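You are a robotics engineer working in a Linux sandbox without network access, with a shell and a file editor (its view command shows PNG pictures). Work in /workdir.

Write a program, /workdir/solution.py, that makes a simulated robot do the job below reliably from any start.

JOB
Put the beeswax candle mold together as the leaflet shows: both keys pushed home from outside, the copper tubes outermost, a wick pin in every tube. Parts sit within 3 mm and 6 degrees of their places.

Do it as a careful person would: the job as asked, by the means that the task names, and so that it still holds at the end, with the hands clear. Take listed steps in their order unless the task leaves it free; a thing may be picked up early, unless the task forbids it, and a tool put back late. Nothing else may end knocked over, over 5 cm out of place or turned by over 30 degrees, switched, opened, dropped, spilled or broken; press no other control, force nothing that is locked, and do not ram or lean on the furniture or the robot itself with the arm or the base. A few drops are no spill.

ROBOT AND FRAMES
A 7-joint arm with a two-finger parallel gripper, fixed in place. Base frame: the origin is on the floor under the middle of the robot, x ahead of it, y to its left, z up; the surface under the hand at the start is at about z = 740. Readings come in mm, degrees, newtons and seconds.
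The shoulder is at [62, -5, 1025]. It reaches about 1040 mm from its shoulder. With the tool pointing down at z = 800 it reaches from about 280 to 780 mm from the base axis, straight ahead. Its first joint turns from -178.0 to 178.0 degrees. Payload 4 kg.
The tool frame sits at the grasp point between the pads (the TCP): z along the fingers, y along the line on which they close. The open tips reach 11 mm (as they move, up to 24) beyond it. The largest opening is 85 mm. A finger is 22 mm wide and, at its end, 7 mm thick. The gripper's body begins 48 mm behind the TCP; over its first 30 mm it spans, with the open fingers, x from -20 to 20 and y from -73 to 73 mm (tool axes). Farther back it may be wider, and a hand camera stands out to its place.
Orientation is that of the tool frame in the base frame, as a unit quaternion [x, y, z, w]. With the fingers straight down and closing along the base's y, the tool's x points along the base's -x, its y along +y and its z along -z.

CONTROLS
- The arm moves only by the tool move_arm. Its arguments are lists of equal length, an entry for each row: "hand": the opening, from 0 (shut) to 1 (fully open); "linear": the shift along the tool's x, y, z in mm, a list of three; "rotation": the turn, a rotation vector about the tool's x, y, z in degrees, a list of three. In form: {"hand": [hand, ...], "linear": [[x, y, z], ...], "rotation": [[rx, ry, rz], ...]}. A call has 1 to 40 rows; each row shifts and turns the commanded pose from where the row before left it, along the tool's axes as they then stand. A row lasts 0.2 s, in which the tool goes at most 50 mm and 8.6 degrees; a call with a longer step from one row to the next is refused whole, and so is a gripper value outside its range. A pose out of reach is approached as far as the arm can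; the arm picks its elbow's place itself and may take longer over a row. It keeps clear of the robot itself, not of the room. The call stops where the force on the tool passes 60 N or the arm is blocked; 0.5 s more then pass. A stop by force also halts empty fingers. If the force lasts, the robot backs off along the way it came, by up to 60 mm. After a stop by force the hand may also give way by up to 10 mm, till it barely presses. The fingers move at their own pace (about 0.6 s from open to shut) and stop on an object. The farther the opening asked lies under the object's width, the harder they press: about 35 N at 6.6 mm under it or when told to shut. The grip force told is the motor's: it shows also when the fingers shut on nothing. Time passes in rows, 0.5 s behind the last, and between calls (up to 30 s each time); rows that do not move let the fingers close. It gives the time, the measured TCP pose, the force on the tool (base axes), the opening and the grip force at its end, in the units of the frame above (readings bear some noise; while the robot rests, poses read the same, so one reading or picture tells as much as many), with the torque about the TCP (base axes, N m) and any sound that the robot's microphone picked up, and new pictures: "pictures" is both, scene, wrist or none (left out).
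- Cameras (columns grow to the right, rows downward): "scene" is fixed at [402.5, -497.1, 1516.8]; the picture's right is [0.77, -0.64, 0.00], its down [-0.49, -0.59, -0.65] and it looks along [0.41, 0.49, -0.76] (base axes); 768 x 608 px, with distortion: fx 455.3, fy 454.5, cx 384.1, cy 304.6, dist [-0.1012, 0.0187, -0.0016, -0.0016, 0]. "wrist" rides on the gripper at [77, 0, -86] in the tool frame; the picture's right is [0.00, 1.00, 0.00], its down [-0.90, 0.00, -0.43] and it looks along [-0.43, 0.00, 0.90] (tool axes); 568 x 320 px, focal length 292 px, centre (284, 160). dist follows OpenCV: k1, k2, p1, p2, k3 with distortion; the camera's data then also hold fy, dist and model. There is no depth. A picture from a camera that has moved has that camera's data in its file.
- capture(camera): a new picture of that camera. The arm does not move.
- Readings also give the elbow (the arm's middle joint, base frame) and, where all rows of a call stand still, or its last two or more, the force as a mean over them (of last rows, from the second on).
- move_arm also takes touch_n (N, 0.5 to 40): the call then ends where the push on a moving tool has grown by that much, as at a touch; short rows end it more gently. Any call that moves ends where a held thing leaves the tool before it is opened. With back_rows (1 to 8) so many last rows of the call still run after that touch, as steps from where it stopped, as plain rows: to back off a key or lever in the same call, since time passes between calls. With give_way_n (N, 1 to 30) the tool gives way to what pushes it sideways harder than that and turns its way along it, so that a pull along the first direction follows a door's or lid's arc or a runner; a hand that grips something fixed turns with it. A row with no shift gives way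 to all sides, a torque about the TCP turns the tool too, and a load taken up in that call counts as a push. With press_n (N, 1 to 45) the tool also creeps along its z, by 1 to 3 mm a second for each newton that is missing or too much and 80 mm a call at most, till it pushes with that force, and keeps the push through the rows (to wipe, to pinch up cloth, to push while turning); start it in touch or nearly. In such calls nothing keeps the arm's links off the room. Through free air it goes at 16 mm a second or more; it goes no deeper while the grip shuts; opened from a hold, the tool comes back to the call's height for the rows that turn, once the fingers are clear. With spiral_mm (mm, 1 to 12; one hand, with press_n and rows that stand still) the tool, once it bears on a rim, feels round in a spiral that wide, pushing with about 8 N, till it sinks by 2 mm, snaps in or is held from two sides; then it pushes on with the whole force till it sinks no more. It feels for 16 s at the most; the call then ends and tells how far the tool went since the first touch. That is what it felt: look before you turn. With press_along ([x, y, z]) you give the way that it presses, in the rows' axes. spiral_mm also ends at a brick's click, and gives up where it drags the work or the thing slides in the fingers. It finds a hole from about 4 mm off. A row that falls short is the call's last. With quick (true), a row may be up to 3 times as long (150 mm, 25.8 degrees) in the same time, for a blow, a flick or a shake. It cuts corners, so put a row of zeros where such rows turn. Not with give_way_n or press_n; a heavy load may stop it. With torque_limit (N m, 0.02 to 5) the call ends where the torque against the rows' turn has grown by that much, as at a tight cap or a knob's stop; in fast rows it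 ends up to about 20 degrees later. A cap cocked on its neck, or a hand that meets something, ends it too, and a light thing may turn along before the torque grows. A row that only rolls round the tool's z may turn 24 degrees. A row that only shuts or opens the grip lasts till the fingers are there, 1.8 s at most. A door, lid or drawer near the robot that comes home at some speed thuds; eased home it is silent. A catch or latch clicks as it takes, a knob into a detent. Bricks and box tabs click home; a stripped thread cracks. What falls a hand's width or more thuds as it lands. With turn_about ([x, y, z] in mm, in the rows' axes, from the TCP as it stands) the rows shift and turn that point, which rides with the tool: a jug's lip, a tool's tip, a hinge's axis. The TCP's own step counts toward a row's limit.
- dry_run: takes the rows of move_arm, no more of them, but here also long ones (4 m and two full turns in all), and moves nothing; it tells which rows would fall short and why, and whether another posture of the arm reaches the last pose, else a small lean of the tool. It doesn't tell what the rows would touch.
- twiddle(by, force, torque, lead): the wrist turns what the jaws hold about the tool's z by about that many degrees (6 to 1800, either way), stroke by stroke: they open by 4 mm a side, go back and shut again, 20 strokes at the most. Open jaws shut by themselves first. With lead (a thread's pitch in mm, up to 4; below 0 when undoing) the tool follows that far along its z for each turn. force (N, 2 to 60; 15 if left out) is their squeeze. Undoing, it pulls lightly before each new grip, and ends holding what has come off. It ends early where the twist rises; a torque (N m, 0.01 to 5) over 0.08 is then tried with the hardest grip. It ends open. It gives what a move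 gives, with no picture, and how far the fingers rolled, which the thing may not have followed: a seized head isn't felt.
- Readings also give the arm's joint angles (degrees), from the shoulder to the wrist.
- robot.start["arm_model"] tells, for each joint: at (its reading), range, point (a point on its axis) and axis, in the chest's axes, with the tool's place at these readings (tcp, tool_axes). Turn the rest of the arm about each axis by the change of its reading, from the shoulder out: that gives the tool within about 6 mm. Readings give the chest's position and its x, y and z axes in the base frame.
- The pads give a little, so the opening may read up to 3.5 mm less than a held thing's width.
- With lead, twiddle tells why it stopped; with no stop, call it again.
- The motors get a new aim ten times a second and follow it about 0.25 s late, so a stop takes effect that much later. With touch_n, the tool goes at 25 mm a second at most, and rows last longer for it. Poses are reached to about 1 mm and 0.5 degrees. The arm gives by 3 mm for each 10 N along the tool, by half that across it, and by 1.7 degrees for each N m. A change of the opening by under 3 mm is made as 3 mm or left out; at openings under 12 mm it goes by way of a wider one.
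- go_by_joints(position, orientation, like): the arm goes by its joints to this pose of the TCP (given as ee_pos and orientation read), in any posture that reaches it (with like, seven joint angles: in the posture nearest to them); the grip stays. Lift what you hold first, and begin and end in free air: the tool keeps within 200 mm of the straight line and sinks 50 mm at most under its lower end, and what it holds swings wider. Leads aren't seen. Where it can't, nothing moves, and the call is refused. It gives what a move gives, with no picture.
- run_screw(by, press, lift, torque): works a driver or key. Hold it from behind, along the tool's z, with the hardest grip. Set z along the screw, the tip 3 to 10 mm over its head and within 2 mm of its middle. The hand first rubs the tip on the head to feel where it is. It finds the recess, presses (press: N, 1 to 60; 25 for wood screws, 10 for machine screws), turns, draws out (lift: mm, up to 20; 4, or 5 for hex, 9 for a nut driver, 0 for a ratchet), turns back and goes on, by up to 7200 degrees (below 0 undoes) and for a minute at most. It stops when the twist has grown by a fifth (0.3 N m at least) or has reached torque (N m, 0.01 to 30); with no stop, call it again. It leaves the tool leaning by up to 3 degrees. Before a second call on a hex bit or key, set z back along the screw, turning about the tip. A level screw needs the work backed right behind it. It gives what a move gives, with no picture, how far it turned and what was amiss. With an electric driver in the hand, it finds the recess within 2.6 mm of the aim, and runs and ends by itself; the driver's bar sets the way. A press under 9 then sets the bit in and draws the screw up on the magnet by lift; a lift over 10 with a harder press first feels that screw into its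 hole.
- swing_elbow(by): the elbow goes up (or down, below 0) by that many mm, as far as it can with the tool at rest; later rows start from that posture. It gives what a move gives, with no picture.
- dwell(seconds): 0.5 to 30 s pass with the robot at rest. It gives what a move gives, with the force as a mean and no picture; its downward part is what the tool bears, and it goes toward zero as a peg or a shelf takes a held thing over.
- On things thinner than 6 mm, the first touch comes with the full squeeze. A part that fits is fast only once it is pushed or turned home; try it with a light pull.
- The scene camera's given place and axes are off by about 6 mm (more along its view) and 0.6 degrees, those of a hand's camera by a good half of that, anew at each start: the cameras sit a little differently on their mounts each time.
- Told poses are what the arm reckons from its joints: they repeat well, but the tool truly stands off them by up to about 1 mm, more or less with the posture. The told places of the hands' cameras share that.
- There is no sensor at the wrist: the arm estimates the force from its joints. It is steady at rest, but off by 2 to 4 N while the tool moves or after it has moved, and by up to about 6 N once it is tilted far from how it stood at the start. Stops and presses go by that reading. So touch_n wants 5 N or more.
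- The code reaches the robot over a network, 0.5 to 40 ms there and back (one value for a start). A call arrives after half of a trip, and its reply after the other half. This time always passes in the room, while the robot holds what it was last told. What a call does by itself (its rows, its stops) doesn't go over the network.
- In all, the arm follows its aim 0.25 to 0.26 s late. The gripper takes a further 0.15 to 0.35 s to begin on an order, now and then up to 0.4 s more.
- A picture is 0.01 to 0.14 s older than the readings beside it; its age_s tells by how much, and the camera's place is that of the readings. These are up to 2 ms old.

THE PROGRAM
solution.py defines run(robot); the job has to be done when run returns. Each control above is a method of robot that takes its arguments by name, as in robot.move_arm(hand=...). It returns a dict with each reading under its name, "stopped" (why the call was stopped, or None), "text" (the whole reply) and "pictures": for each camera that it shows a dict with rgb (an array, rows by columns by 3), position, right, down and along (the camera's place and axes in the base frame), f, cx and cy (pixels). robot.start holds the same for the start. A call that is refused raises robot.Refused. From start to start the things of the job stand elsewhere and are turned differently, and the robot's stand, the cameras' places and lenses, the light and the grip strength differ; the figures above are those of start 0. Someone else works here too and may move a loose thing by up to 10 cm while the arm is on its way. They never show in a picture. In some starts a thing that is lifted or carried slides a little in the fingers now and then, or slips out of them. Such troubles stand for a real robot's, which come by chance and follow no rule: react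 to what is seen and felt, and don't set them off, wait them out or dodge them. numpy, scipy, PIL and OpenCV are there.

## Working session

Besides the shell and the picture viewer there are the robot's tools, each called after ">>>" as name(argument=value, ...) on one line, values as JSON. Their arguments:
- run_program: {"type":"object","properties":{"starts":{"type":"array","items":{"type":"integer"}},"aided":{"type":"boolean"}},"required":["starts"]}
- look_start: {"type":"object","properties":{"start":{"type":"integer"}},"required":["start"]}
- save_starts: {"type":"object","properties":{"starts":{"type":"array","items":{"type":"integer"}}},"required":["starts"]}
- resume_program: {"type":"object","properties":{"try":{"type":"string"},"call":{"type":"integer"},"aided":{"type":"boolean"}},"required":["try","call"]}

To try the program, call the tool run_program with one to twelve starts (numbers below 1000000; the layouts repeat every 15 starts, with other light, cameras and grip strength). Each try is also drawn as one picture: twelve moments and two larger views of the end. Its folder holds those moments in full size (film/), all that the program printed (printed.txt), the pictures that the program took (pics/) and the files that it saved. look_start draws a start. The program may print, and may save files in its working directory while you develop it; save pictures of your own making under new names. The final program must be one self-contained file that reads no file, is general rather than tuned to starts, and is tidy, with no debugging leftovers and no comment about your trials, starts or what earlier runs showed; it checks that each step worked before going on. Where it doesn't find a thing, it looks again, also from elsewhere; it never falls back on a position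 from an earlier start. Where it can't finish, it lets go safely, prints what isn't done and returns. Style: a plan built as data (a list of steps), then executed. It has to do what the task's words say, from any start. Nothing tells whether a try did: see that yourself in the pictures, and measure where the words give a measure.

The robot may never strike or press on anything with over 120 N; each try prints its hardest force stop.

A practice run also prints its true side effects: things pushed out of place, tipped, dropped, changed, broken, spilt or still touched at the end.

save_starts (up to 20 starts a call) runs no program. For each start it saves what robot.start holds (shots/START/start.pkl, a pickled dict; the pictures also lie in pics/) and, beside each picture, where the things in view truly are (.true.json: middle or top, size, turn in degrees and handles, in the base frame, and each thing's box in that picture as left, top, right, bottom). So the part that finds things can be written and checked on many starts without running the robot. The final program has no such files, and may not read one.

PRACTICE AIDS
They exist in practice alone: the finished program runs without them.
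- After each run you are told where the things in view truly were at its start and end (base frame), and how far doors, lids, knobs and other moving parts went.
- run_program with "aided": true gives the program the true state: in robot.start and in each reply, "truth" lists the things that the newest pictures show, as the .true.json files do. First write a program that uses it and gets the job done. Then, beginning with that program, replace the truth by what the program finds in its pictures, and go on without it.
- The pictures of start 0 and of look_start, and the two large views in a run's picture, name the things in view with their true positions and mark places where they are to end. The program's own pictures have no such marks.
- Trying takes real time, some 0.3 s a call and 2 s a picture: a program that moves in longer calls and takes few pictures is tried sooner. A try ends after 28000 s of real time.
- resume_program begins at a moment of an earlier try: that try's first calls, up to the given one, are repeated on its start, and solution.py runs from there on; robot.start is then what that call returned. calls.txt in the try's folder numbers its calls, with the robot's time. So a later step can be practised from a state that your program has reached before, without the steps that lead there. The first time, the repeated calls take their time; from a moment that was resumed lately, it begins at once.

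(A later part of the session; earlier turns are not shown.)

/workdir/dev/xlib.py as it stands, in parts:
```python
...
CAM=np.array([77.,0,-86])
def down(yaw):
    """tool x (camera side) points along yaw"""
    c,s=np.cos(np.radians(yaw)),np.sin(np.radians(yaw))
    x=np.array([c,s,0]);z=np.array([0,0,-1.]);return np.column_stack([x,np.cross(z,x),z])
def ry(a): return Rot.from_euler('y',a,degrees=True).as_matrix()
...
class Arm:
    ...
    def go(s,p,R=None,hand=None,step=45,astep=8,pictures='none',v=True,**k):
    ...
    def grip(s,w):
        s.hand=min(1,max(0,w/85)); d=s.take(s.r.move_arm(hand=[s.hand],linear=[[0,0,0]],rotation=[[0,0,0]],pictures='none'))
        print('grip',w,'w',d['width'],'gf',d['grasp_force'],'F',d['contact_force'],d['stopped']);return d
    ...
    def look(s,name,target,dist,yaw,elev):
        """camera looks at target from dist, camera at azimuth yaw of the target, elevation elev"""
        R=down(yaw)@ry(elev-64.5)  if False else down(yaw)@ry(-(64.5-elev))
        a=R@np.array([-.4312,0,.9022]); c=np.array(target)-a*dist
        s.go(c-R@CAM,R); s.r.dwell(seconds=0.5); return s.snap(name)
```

```bash
cd /workdir; cat runs/004_start0/printed.txt; ls runs/004_start0 runs/004_start0/pics
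```

```text
raw (0, 0, 0) (0, 0, 0) 1 [ 473.   267.5 1024.1] [0.   0.   0.11] [0.0, 0.0, 0.0] 1.2
raw (0, 0, 0) (0, 0, 0) 5 [ 473.   267.5 1024.1] [0.   0.   0.11] [0.0, -0.1, 0.0] 2.7
raw (0, -40, 0) (0, 0, 0) 3 [ 472.6  147.6 1024. ] [-0.34 -0.11 -0.  ] [1.5, -1.5, 1.1] 3.9
raw (0, 0, 0) (0, 0, 0) 3 [ 472.9  147.7 1024.1] [0.   0.   0.11] [1.0, -2.2, 0.6] 5.0
raw (0, 40, 0) (0, 0, 0) 3 [ 473.2  268.1 1024. ] [ 0.11 -0.   -0.  ] [-0.2, -3.5, 2.0] 6.2
raw (0, 0, 0) (0, 0, 0) 3 [ 473.   268.  1024.3] [0.   0.   0.11] [-0.1, -3.6, 1.8] 7.3
raw (0, -40, 0) (0, 0, 0) 3 [ 472.2  147.3 1024.3] [-0.34  0.   -0.  ] [2.1, -3.1, 2.3] 8.4
raw (0, 0, 0) (0, 0, 0) 3 [ 472.6  147.8 1024.3] [0.   0.   0.11] [1.7, -2.6, 2.1] 9.5
raw (0, 40, 0) (0, 0, 0) 3 [ 473.2  268.1 1024.6] [ 0.23 -0.    0.11] [2.1, -2.1, 1.5] 10.6
raw (0, 0, 0) (0, 0, 0) 3 [ 473.   267.7 1024.2] [0.   0.   0.11] [1.6, -2.1, 2.6] 11.7
raw (0, -40, 0) (0, 0, 0) 3 [ 472.6  147.6 1024. ] [-0.34 -0.11 -0.  ] [1.2, -1.2, 2.8] 12.8
raw (0, 0, 0) (0, 0, 0) 3 [ 472.8  147.5 1024.1] [0.   0.   0.11] [1.0, -1.5, 2.8] 14.0
raw (0, 40, 0) (0, 0, 0) 3 [ 472.9  268.  1024.1] [ 0.11 -0.   -0.  ] [0.0, -1.4, 0.8] 15.2
raw (0, 0, 0) (0, 0, 0) 3 [ 472.9  267.9 1024.1] [0.   0.   0.11] [0.0, -1.3, 0.7] 16.3
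raw (0.3, 0, 0) (0, 0, 0) 1 [ 473.   267.9 1024.1] [0.   0.   0.11] [-0.1, -1.3, 0.8] 17.0
raw (0.3, 0, 0) (0, 0, 0) 1 [ 473.   267.9 1024.1] [0.   0.   0.11] [0.1, -1.3, 0.8] 17.7
raw (0.3, 0, 0) (0, 0, 0) 1 [ 472.   266.8 1024.2] [0.   0.   0.11] [0.3, -1.2, 1.2] 18.4
raw (0.3, 0, 0) (0, 0, 0) 1 [ 472.   266.9 1024.3] [0.   0.   0.11] [0.3, -1.2, 1.2] 19.1
raw (0.3, 0, 0) (0, 0, 0) 1 [ 471.5  267.9 1024. ] [0.   0.   0.11] [0.2, -0.7, 1.0] 19.9
raw (0.3, 0, 0) (0, 0, 0) 1 [ 471.6  267.9 1024.1] [0.   0.   0.11] [0.2, -0.6, 1.1] 20.6
raw (0.3, 0, 0) (0, 0, 0) 1 [ 471.5  267.9 1024. ] [0.   0.   0.11] [0.2, -0.6, 1.0] 21.3
raw (0.3, 0, 0) (0, 0, 0) 1 [ 471.6  267.9 1024. ] [0.   0.   0.11] [0.2, -0.7, 1.1] 22.0
raw (0, 0.3, 0) (0, 0, 0) 1 [ 470.6  268.8 1024.2] [0.   0.   0.11] [0.5, -1.2, 0.7] 22.7
raw (0, 0.3, 0) (0, 0, 0) 1 [ 470.7  268.6 1024.4] [0.   0.   0.11] [0.5, -1.3, 0.8] 23.4
raw (0, 0.3, 0) (0, 0, 0) 1 [ 470.7  268.7 1024.3] [0.   0.   0.11] [0.4, -1.2, 0.8] 24.1
raw (0, 0.3, 0) (0, 0, 0) 1 [ 470.7  268.7 1024.3] [0.   0.   0.11] [0.5, -1.2, 0.8] 24.8
raw (0, 0.3, 0) (0, 0, 0) 1 [ 470.7  268.6 1024.3] [0.   0.   0.11] [0.5, -1.2, 0.8] 25.5
raw (0, 0.3, 0) (0, 0, 0) 1 [ 470.4  269.9 1024.3] [0.   0.   0.11] [0.6, -2.0, 0.5] 26.2
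raw (0, 0.3, 0) (0, 0, 0) 1 [ 470.4  269.8 1024.2] [0.   0.   0.11] [0.7, -2.0, 0.6] 26.9
raw (0, 0.3, 0) (0, 0, 0) 1 [ 470.4  269.8 1024.2] [0.   0.   0.11] [0.7, -2.0, 0.5] 27.6
raw (0, 0, 0.3) (0, 0, 0) 1 [ 470.4  269.8 1024.2] [0.   0.   0.11] [0.7, -2.0, 0.5] 28.3
raw (0, 0, 0.3) (0, 0, 0) 1 [ 470.6  270.  1023.1] [0.   0.   0.11] [0.1, -1.9, 0.2] 29.0
raw (0, 0, 0.3) (0, 0, 0) 1 [ 470.6  270.  1023.1] [0.   0.   0.11] [0.1, -2.0, 0.2] 29.7
raw (0, 0, 0.3) (0, 0, 0) 1 [ 470.6  270.  1023.1] [0.   0.   0.11] [0.1, -2.0, 0.2] 30.4
raw (0, 0, 0.3) (0, 0, 0) 1 [ 470.6  270.  1023.1] [0.   0.   0.11] [0.1, -2.0, 0.2] 31.2
raw (0, 0, 0.3) (0, 0, 0) 1 [ 470.7  269.8 1022. ] [0.   0.   0.11] [-0.6, -1.2, 1.5] 31.9
raw (0, 0, 0.3) (0, 0, 0) 1 [ 470.8  269.9 1022. ] [0.   0.   0.11] [-0.6, -1.2, 1.5] 32.6
raw (0, 0, 0.3) (0, 0, 0) 1 [ 470.8  269.9 1022. ] [0.   0.   0.11] [-0.6, -1.1, 1.5] 33.3
raw (0, 0, 0) (0.2, 0, 0) 1 [ 470.8  269.9 1022. ] [0.   0.   0.11] [-0.7, -1.2, 1.5] 34.0
raw (0, 0, 0) (0.2, 0, 0) 1 [ 470.8  269.9 1022. ] [0.   0.   0.11] [-0.6, -1.1, 1.5] 34.7
raw (0, 0, 0) (0.2, 0, 0) 1 [ 470.7  270.  1022.2] [ 0.69 -0.11  0.11] [0.4, 0.4, 0.7] 35.4
raw (0, 0, 0) (0.2, 0, 0) 1 [ 470.7  270.  1022. ] [ 0.69 -0.11  0.11] [0.4, 0.3, 0.8] 36.1
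raw (0, 0, 0) (0.2, 0, 0) 1 [ 470.7  270.  1022.1] [ 0.69 -0.11  0.11] [0.5, 0.4, 0.9] 36.8
raw (0, 0, 0) (0.2, 0, 0) 1 [ 470.6  270.  1021.6] [1.15 0.23 0.11] [-0.1, 1.0, 1.0] 37.5
raw (0, 0, 0) (0.2, 0, 0) 1 [ 470.5  270.2 1022.1] [ 1.38 -0.23 -0.  ] [-0.2, 0.8, 0.6] 38.2
raw (0, 0, 0) (0.2, 0, 0) 1 [ 470.5  270.2 1022.1] [ 1.38 -0.23  0.11] [-0.2, 0.8, 0.6] 38.9
raw (0, 0, 0) (0, 0, 0.2) 1 [ 470.5  270.2 1022. ] [ 1.38 -0.23  0.11] [-0.2, 0.8, 0.6] 39.6
raw (0, 0, 0) (0, 0, 0.2) 1 [ 470.4  270.3 1022. ] [ 1.38 -0.23  0.57] [0.0, 1.1, 0.6] 40.4
raw (0, 0, 0) (0, 0, 0.2) 1 [ 470.5  270.2 1022. ] [ 1.38 -0.23  0.57] [0.0, 1.1, 0.5] 41.1
raw (0, 0, 0) (0, 0, 0.2) 1 [ 470.5  270.2 1022. ] [ 1.38 -0.23  0.57] [0.0, 1.1, 0.6] 41.8
raw (0, 0, 0) (0, 0, 0.2) 1 [ 470.5  270.3 1022. ] [ 1.37 -0.23  1.15] [0.0, 0.7, 0.7] 42.5
raw (0, 0, 0) (0, 0, 0.2) 1 [ 470.5  270.2 1022. ] [ 1.37 -0.23  1.15] [-0.1, 0.7, 0.8] 43.2
raw (0, 0, 0) (0, 0, 0.2) 1 [ 470.4  270.3 1022. ] [ 1.37 -0.23  1.6 ] [-0.1, -0.5, 0.2] 43.9
raw (0, 0, 0) (0, 0, 0.2) 1 [ 470.5  270.2 1022.1] [ 1.37 -0.23  1.6 ] [-0.1, -0.5, 0.3] 44.6
go [ 473.  200. 1050.] err [-0.2  0.1  0.1] aerr [0.   0.   0.11] F [-0.1, -1.2, 0.0] w 85.3 q [14.9, 21.9, -16.2, 79.4, 6.1, 79.6, 148.7] None t 45.5
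go [ 644.94  120.   1021.84] err [ 0.26  0.1  -0.04] aerr [ 0.14  0.24 -0.29] F [1.9, 0.6, 4.7] w 85.3 q [9.0, 19.7, -10.7, 101.3, 36.4, 25.8, 133.8] None t 47.0
go [762.8  180.   966.99] err [0.6  0.2  0.01] aerr [0.04 0.09 0.11] F [0.8, -2.7, 4.1] w 85.3 q [14.1, 38.9, -9.3, 79.6, 39.3, 29.2, 131.2] None t 49.4
go [762.8   60.   966.99] err [ 0.    1.5  -0.59] aerr [-0.11 -0.02  0.04] F [2.8, -3.1, 4.9] w 85.3 q [-3.3, 36.4, -16.5, 86.0, 37.7, 23.0, 142.9] None t 52.2
go [768.89 180.   902.6 ] err [ 0.51 -1.9   0.2 ] aerr [ 0.25 -0.41  0.04] F [1.9, -2.2, 2.5] w 85.3 q [13.2, 45.2, -9.8, 77.2, 37.8, 29.2, 133.1] None t 54.4
go [768.89  60.   902.6 ] err [-0.09  0.5   0.8 ] aerr [-0.03  0.2  -0.11] F [1.3, -3.0, 2.7] w 85.3 q [-3.4, 43.2, -17.0, 82.7, 37.2, 24.8, 144.6] None t 56.7
go [ 473.    0. 1100.] err [ 0.3 -0.2 -1. ] aerr [-0.34 -0.34 -0.11] F [0.5, -0.6, 1.0] w 85.3 q [-26.0, 16.7, -35.4, 80.2, 9.3, 85.8, 171.2] None t 60.0
go [ 560. -250. 1120.] err [-7.3 18.6 -2. ] aerr [ 0.46  0.34 -0.  ] F [0.4, -1.7, 1.0] w 85.3 q [-47.4, 53.8, -93.7, 44.7, 65.2, 117.5, 175.4] None t 62.2
go [ 560. -250. 1120.] err [ 0.1 -0.2 -0.4] aerr [-0.17  0.19  0.03] F [1.7, -1.0, 1.3] w 85.3 q [-45.7, 49.1, -74.3, 39.0, 51.6, 112.4, 139.7] None t 64.7
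go [ 560. -250. 1120.] err [-0.2 -0.4  0.7] aerr [0.  0.  0.4] F [-0.6, -2.0, 1.6] w 85.3 q [-45.0, 47.0, -67.3, 39.1, 46.1, 110.5, 96.1] None t 66.5
go [ 560. -250. 1120.] err [ 0.  -0.1  0.2] aerr [ 0.    0.   -0.18] F [0.9, -0.7, 3.2] w 85.3 q [-44.1, 45.5, -60.8, 39.2, 41.2, 108.9, 53.6] None t 68.2
go [ 560. -250. 1120.] err [0.3 0.1 0.3] aerr [-0.23  0.    0.11] F [0.8, -2.8, 2.3] w 85.3 q [-42.7, 43.6, -53.4, 39.5, 35.6, 107.2, 10.4] None t 69.9
go [ 560. -250. 1120.] err [ 0.8 -0.3  0.5] aerr [0.15 0.06 0.13] F [1.8, -1.6, 0.8] w 85.3 q [-40.8, 41.7, -43.7, 39.6, 28.3, 105.5, -31.6] None t 71.7
runs/004_start0:
calls.txt
film
film.png
hand0.pkl
hand1.pkl
hand2.pkl
hand3.pkl
hand4.pkl
hand5.pkl
leaf0.pkl
leaf1.pkl
leaf2.pkl
leaf3.pkl
leaf4.pkl
pics
printed.txt
solution.py

runs/004_start0/pics:
000_scene.json
000_scene.png
000_wrist.json
000_wrist.png
066_wrist.json
066_wrist.png
069_wrist.json
069_wrist.png
073_wrist.json
073_wrist.png
076_wrist.json
076_wrist.png
080_wrist.json
080_wrist.png
083_scene.json
083_scene.png
085_scene.json
085_scene.png
087_scene.json
087_scene.png
089_scene.json
089_scene.png
091_scene.json
091_scene.png
093_scene.json
093_scene.png
```

```bash
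cd /workdir; cat > dev/mont.py <<'E'
import sys,pickle,numpy as np
from PIL import Image, ImageDraw
def load(f):
    return Image.fromarray(pickle.load(open(f,'rb'))['pic']['rgb']) if f.endswith('pkl') else Image.open(f).convert('RGB')
out,cols,scale=sys.argv[1],int(sys.argv[2]),float(sys.argv[3])
fs=sys.argv[4:]; crop=None
if fs[0].startswith('crop='): crop=[int(v) for v in fs[0][5:].split(',')]; fs=fs[1:]
ims=[load(f) for f in fs]
if crop: ims=[i.crop(crop) for i in ims]
w,h=int(max(i.width for i in ims)*scale),int(max(i.height for i in ims)*scale)
M=Image.new('RGB',(w*cols,h*((len(ims)+cols-1)//cols)))
for k,i in enumerate(ims):
    j=i.resize((int(i.width*scale),int(i.height*scale)),Image.LANCZOS); ImageDraw.Draw(j).text((3,3),fs[k].split('/')[-1],fill=(255,255,0))
    M.paste(j,((k%cols)*w,(k//cols)*h))
M.save(out)
E
python3 dev/mont.py v/a.png 2 1.7 runs/004_start0/leaf[1-4].pkl; python3 dev/mont.py v/b.png 3 0.8 runs/004_start0/hand?.pkl
```

```text
(no output)
```

View /workdir/v/a.png

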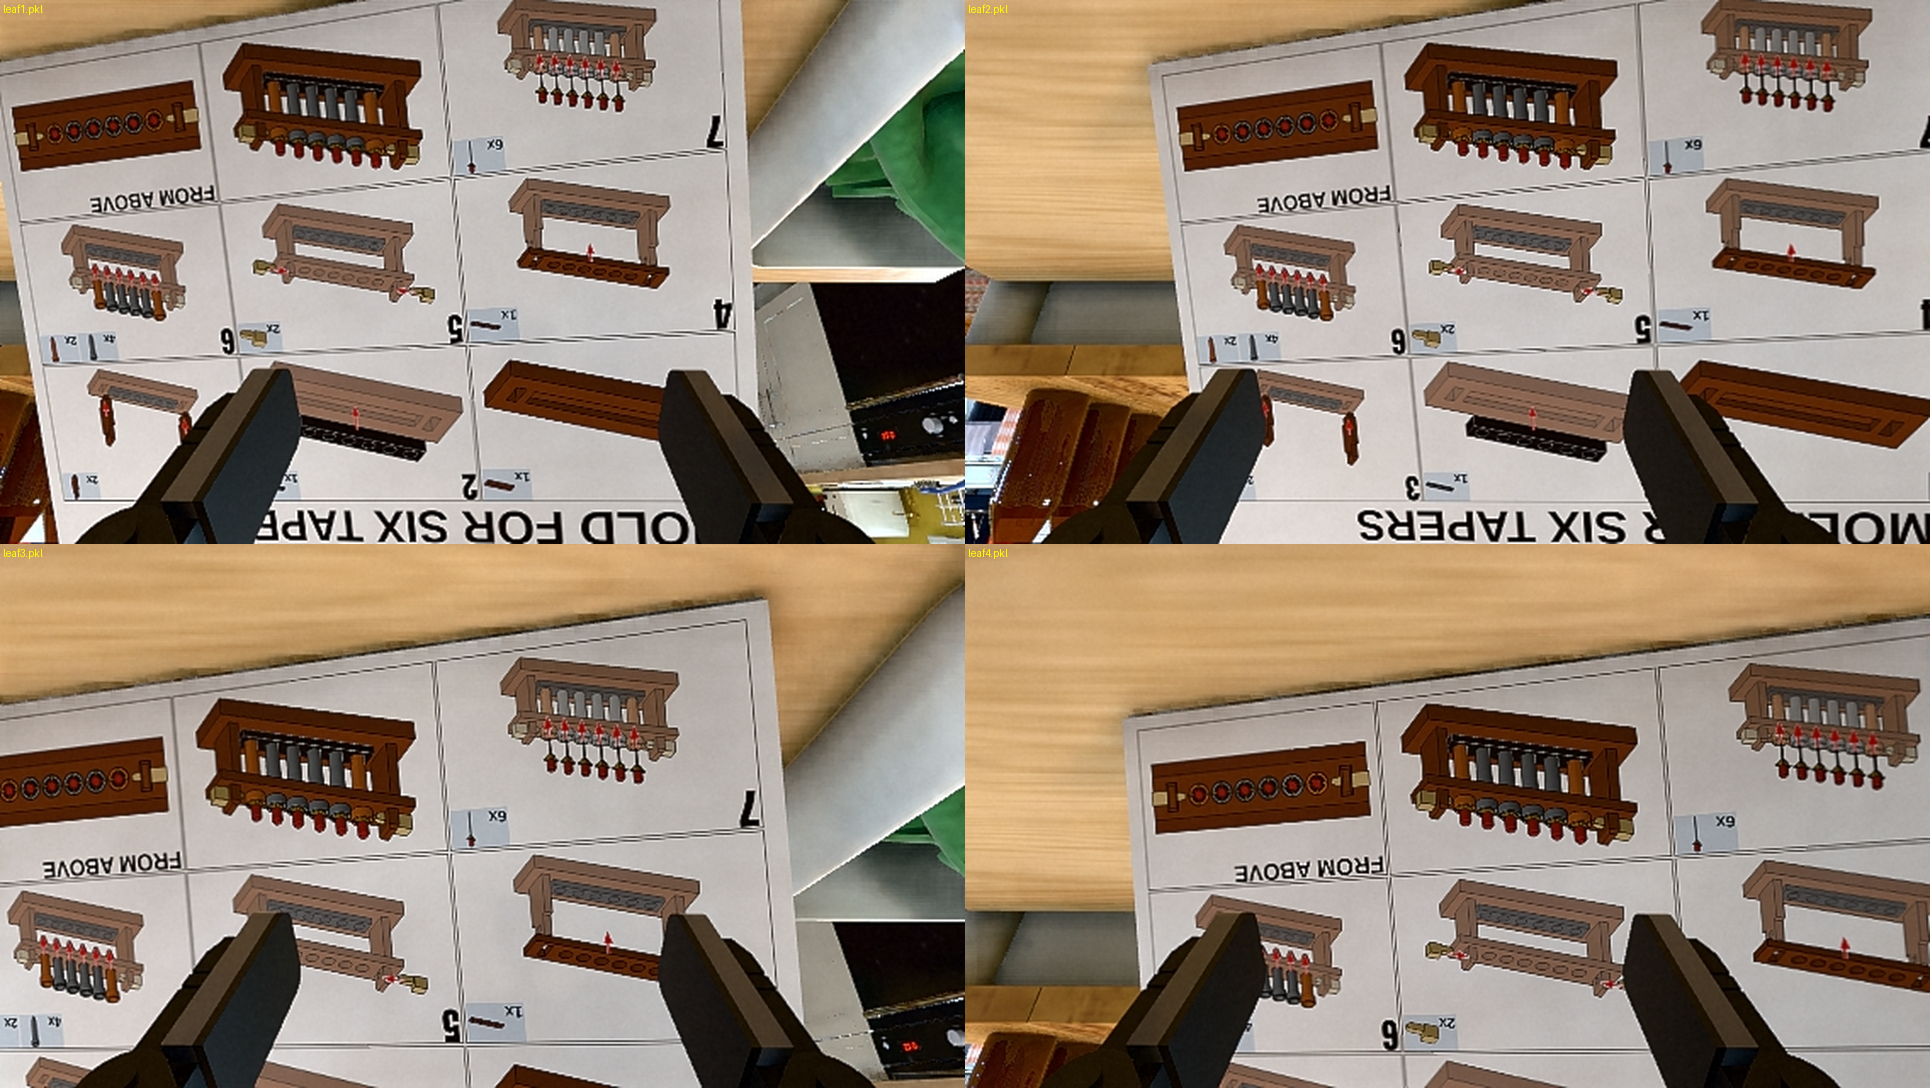

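View /workdir/v/b.png

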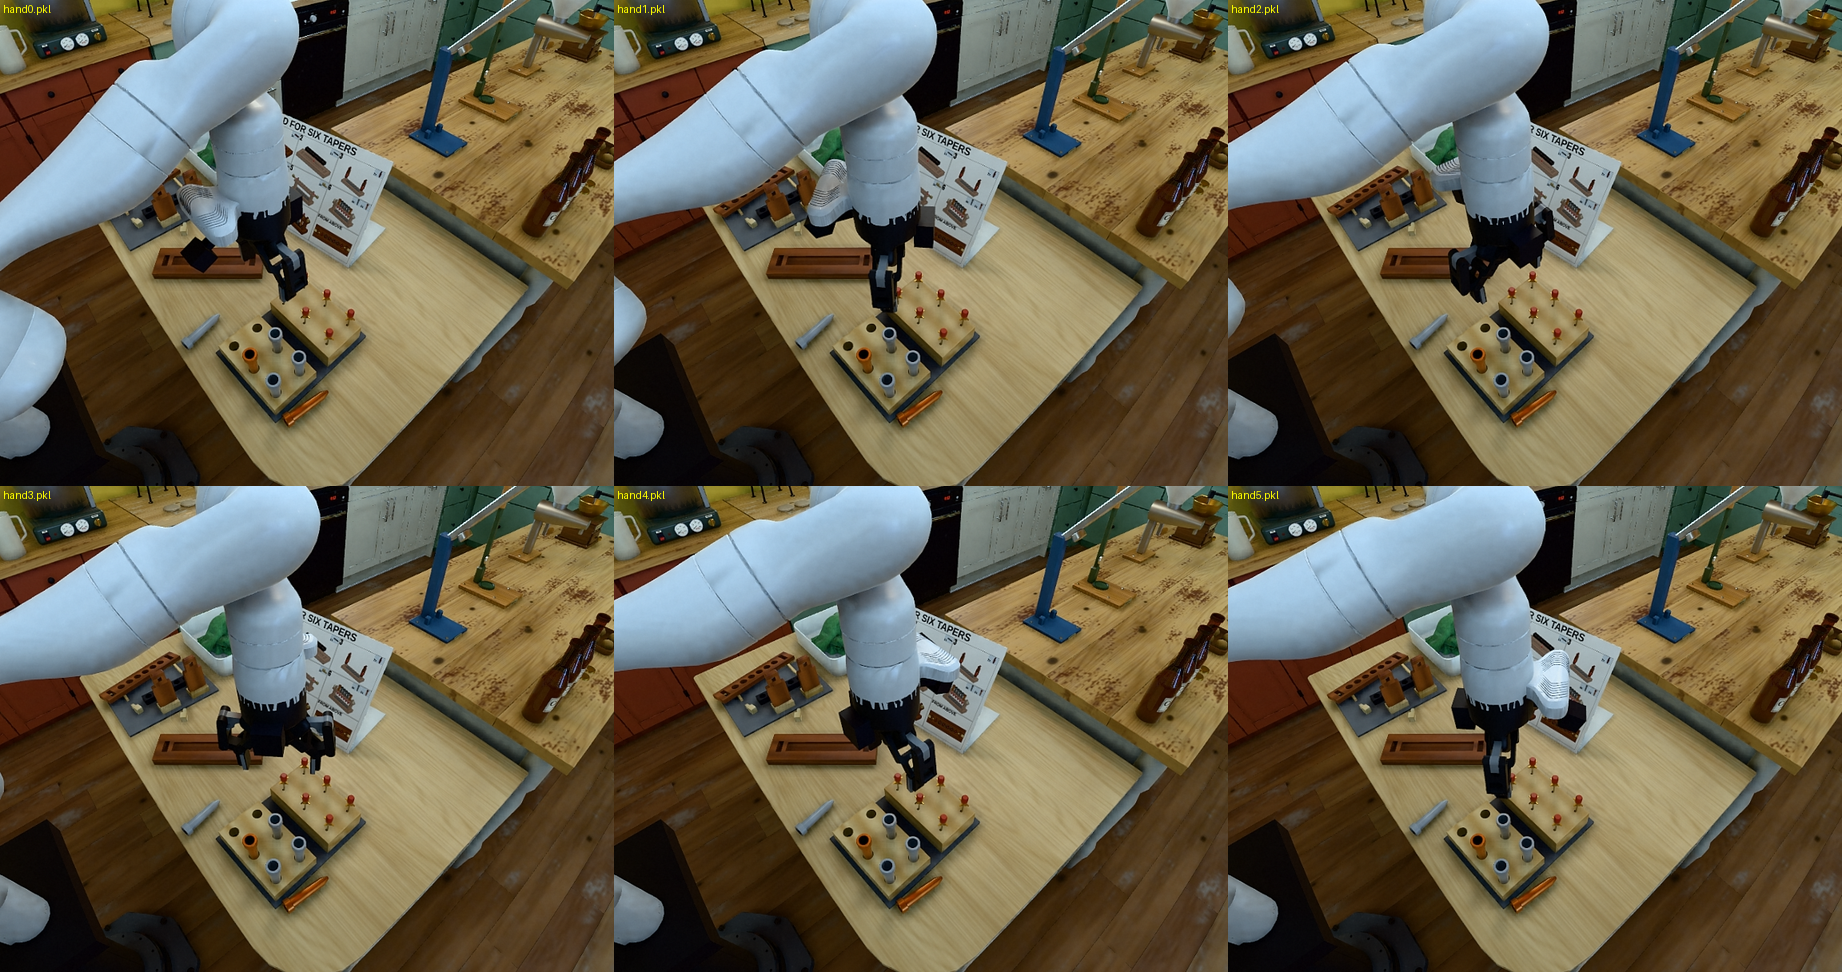

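```bash
cd /workdir; cat > dev/e3.py <<'E'
def run(robot):
    A=Arm(robot)
    A.go([473,200,1050],down(180))
    A.grip(85)
    for i,(t,dist,el) in enumerate([([790,140,800],150,35),([790,40,810],150,35),([815,140,880],150,30)]):
        A.look('leaf%d'%i,t,dist,180,el)
    A.go([550,200,1050],down(150))
    k=0
    def L(name,t,dist,yaw,el):
        A.go(np.r_[A.p[:2],max(A.p[2],1000)],v=False)
        R=down(yaw)@ry(el-64.5); a=R@np.array([-.4312,0,.9022]); p=np.array(t)-a*dist-R@CAM
        A.go(np.r_[p[:2],max(p[2],1000)],R,v=False)
        A.look(name,t,dist,yaw,el)
    L('base0',[589,135,764],220,50,64.5)
    L('base1',[589,135,764],200,50,90)
    L('base2',[500,210,764],160,140,64.5)
    L('base3',[500,210,764],160,50,85)
    L('base4',[589,135,764],200,-130,75)
    L('key0',[599,303,750],160,-100,60)
    L('key1',[496,417,758],150,170,60)
    L('key2',[496,417,758],150,170,90)
    L('key3',[496,417,758],150,-160,40)
    L('end0',[580,363,840],170,-90,35)
    L('end1',[630,363,820],220,-90,40)
    L('end2',[580,363,850],170,-140,45)
    L('end3',[580,363,880],150,-90,85)
    L('strip0',[625,427,768],250,90,70)
    L('strip1',[625,427,768],250,90,90)
    L('top0',[571,545,765],230,105,80)
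    L('top1',[571,545,765],230,105,55)
    A.go(np.r_[A.p[:2],1050],v=False)
    A.go([550,0,1050],down(90))
    L('tube0',[472,-28,751],150,110,64.5)
    L('tube1',[472,-28,751],150,110,90)
    L('tube2',[506,-198,850],150,90,85)
    L('pin0',[648,-121,840],150,90,35)
    L('pin1',[648,-121,850],140,90,85)
    L('rack0',[600,-190,800],300,90,80)
    L('rack1',[600,-190,800],280,90,45)
E
cat dev/xlib.py dev/e3.py | sed 's/v=True/v=False/' > solution.py
```

```text
(no output)
```

>>> run_program(starts=[0])

```text
start 0: the program ran to its end; ended at 158 s after 134 calls; force stops 0; side effects: none; picture: runs/005_start0/film.png
truly, at the start (base frame, mm): mold base middle [589.0, 135.0, 752.0], turned -40.0 degrees; sealing strip middle [625.0, 427.0, 758.0], turned 0.0 degrees; mold end middle [580.0, 363.0, 816.0], turned -90.0 degrees; locking key middle [599.0, 303.0, 750.0], turned -122.0 degrees; mold end middle [680.0, 363.0, 816.0], turned -90.0 degrees; locking key middle [496.0, 417.0, 758.0], turned -77.0 degrees; mold top middle [571.0, 545.0, 759.0], turned -164.0 degrees; copper tube middle [506.0, -198.0, 802.0], turned -87.0 degrees; wick pin middle [648.0, -121.0, 803.0], turned -87.0 degrees; pewter tube middle [472.0, -28.0, 751.0], turned 114.0 degrees; wick pin middle [652.0, -191.0, 803.0], turned -87.0 degrees; pewter tube middle [510.0, -268.0, 802.0], turned -87.0 degrees; wick pin middle [656.0, -261.0, 803.0], turned -87.0 degrees; pewter tube middle [571.0, -194.0, 802.0], turned -87.0 degrees; wick pin middle [712.0, -117.0, 803.0], turned -87.0 degrees; pewter tube middle [575.0, -264.0, 802.0], turned -87.0 degrees
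truly, at the end (base frame, mm): mold base middle [589.0, 135.0, 752.0], turned -40.0 degrees; sealing strip middle [627.0, 427.0, 758.0], turned 0.0 degrees; mold end middle [583.0, 362.0, 816.0], turned -90.0 degrees; locking key middle [599.0, 303.0, 750.0], turned -122.0 degrees; mold end middle [682.0, 363.0, 816.0], turned -90.0 degrees; locking key middle [497.0, 416.0, 758.0], turned -77.0 degrees; mold top middle [572.0, 544.0, 759.0], turned -163.0 degrees; copper tube middle [506.0, -198.0, 802.0], turned -87.0 degrees; wick pin middle [648.0, -121.0, 803.0], turned -87.0 degrees; pewter tube middle [472.0, -28.0, 751.0], turned 114.0 degrees; wick pin middle [652.0, -191.0, 803.0], turned -87.0 degrees; pewter tube middle [510.0, -268.0, 802.0], turned -87.0 degrees; wick pin middle [656.0, -261.0, 803.0], turned -87.0 degrees; pewter tube middle [571.0, -194.0, 802.0], turned -87.0 degrees; wick pin middle [712.0, -117.0, 803.0], turned -87.0 degrees; pewter tube middle [575.0, -264.0, 802.0], turned -87.0 degrees
grip 85 w 85.3 gf 0.1 F [-0.3, -2.1, 2.4] None
```

```bash
cd /workdir; R=runs/005_start0; python3 dev/mont.py v/a.png 2 1.7 $R/leaf?.pkl $R/base[0-2].pkl;  python3 dev/mont.py v/b.png 2 1.7 $R/key?.pkl $R/end[01].pkl; python3 dev/mont.py v/c.png 2 1.7 $R/end[23].pkl $R/strip?.pkl $R/top?.pkl;  python3 dev/mont.py v/d.png 2 1.7 $R/tube[12].pkl $R/pin?.pkl $R/rack?.pkl; python3 -c "
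from PIL import Image
i=Image.open('v/a.png'); i.rotate(180).save('v/a.png')"
```

```text
(no output)
```

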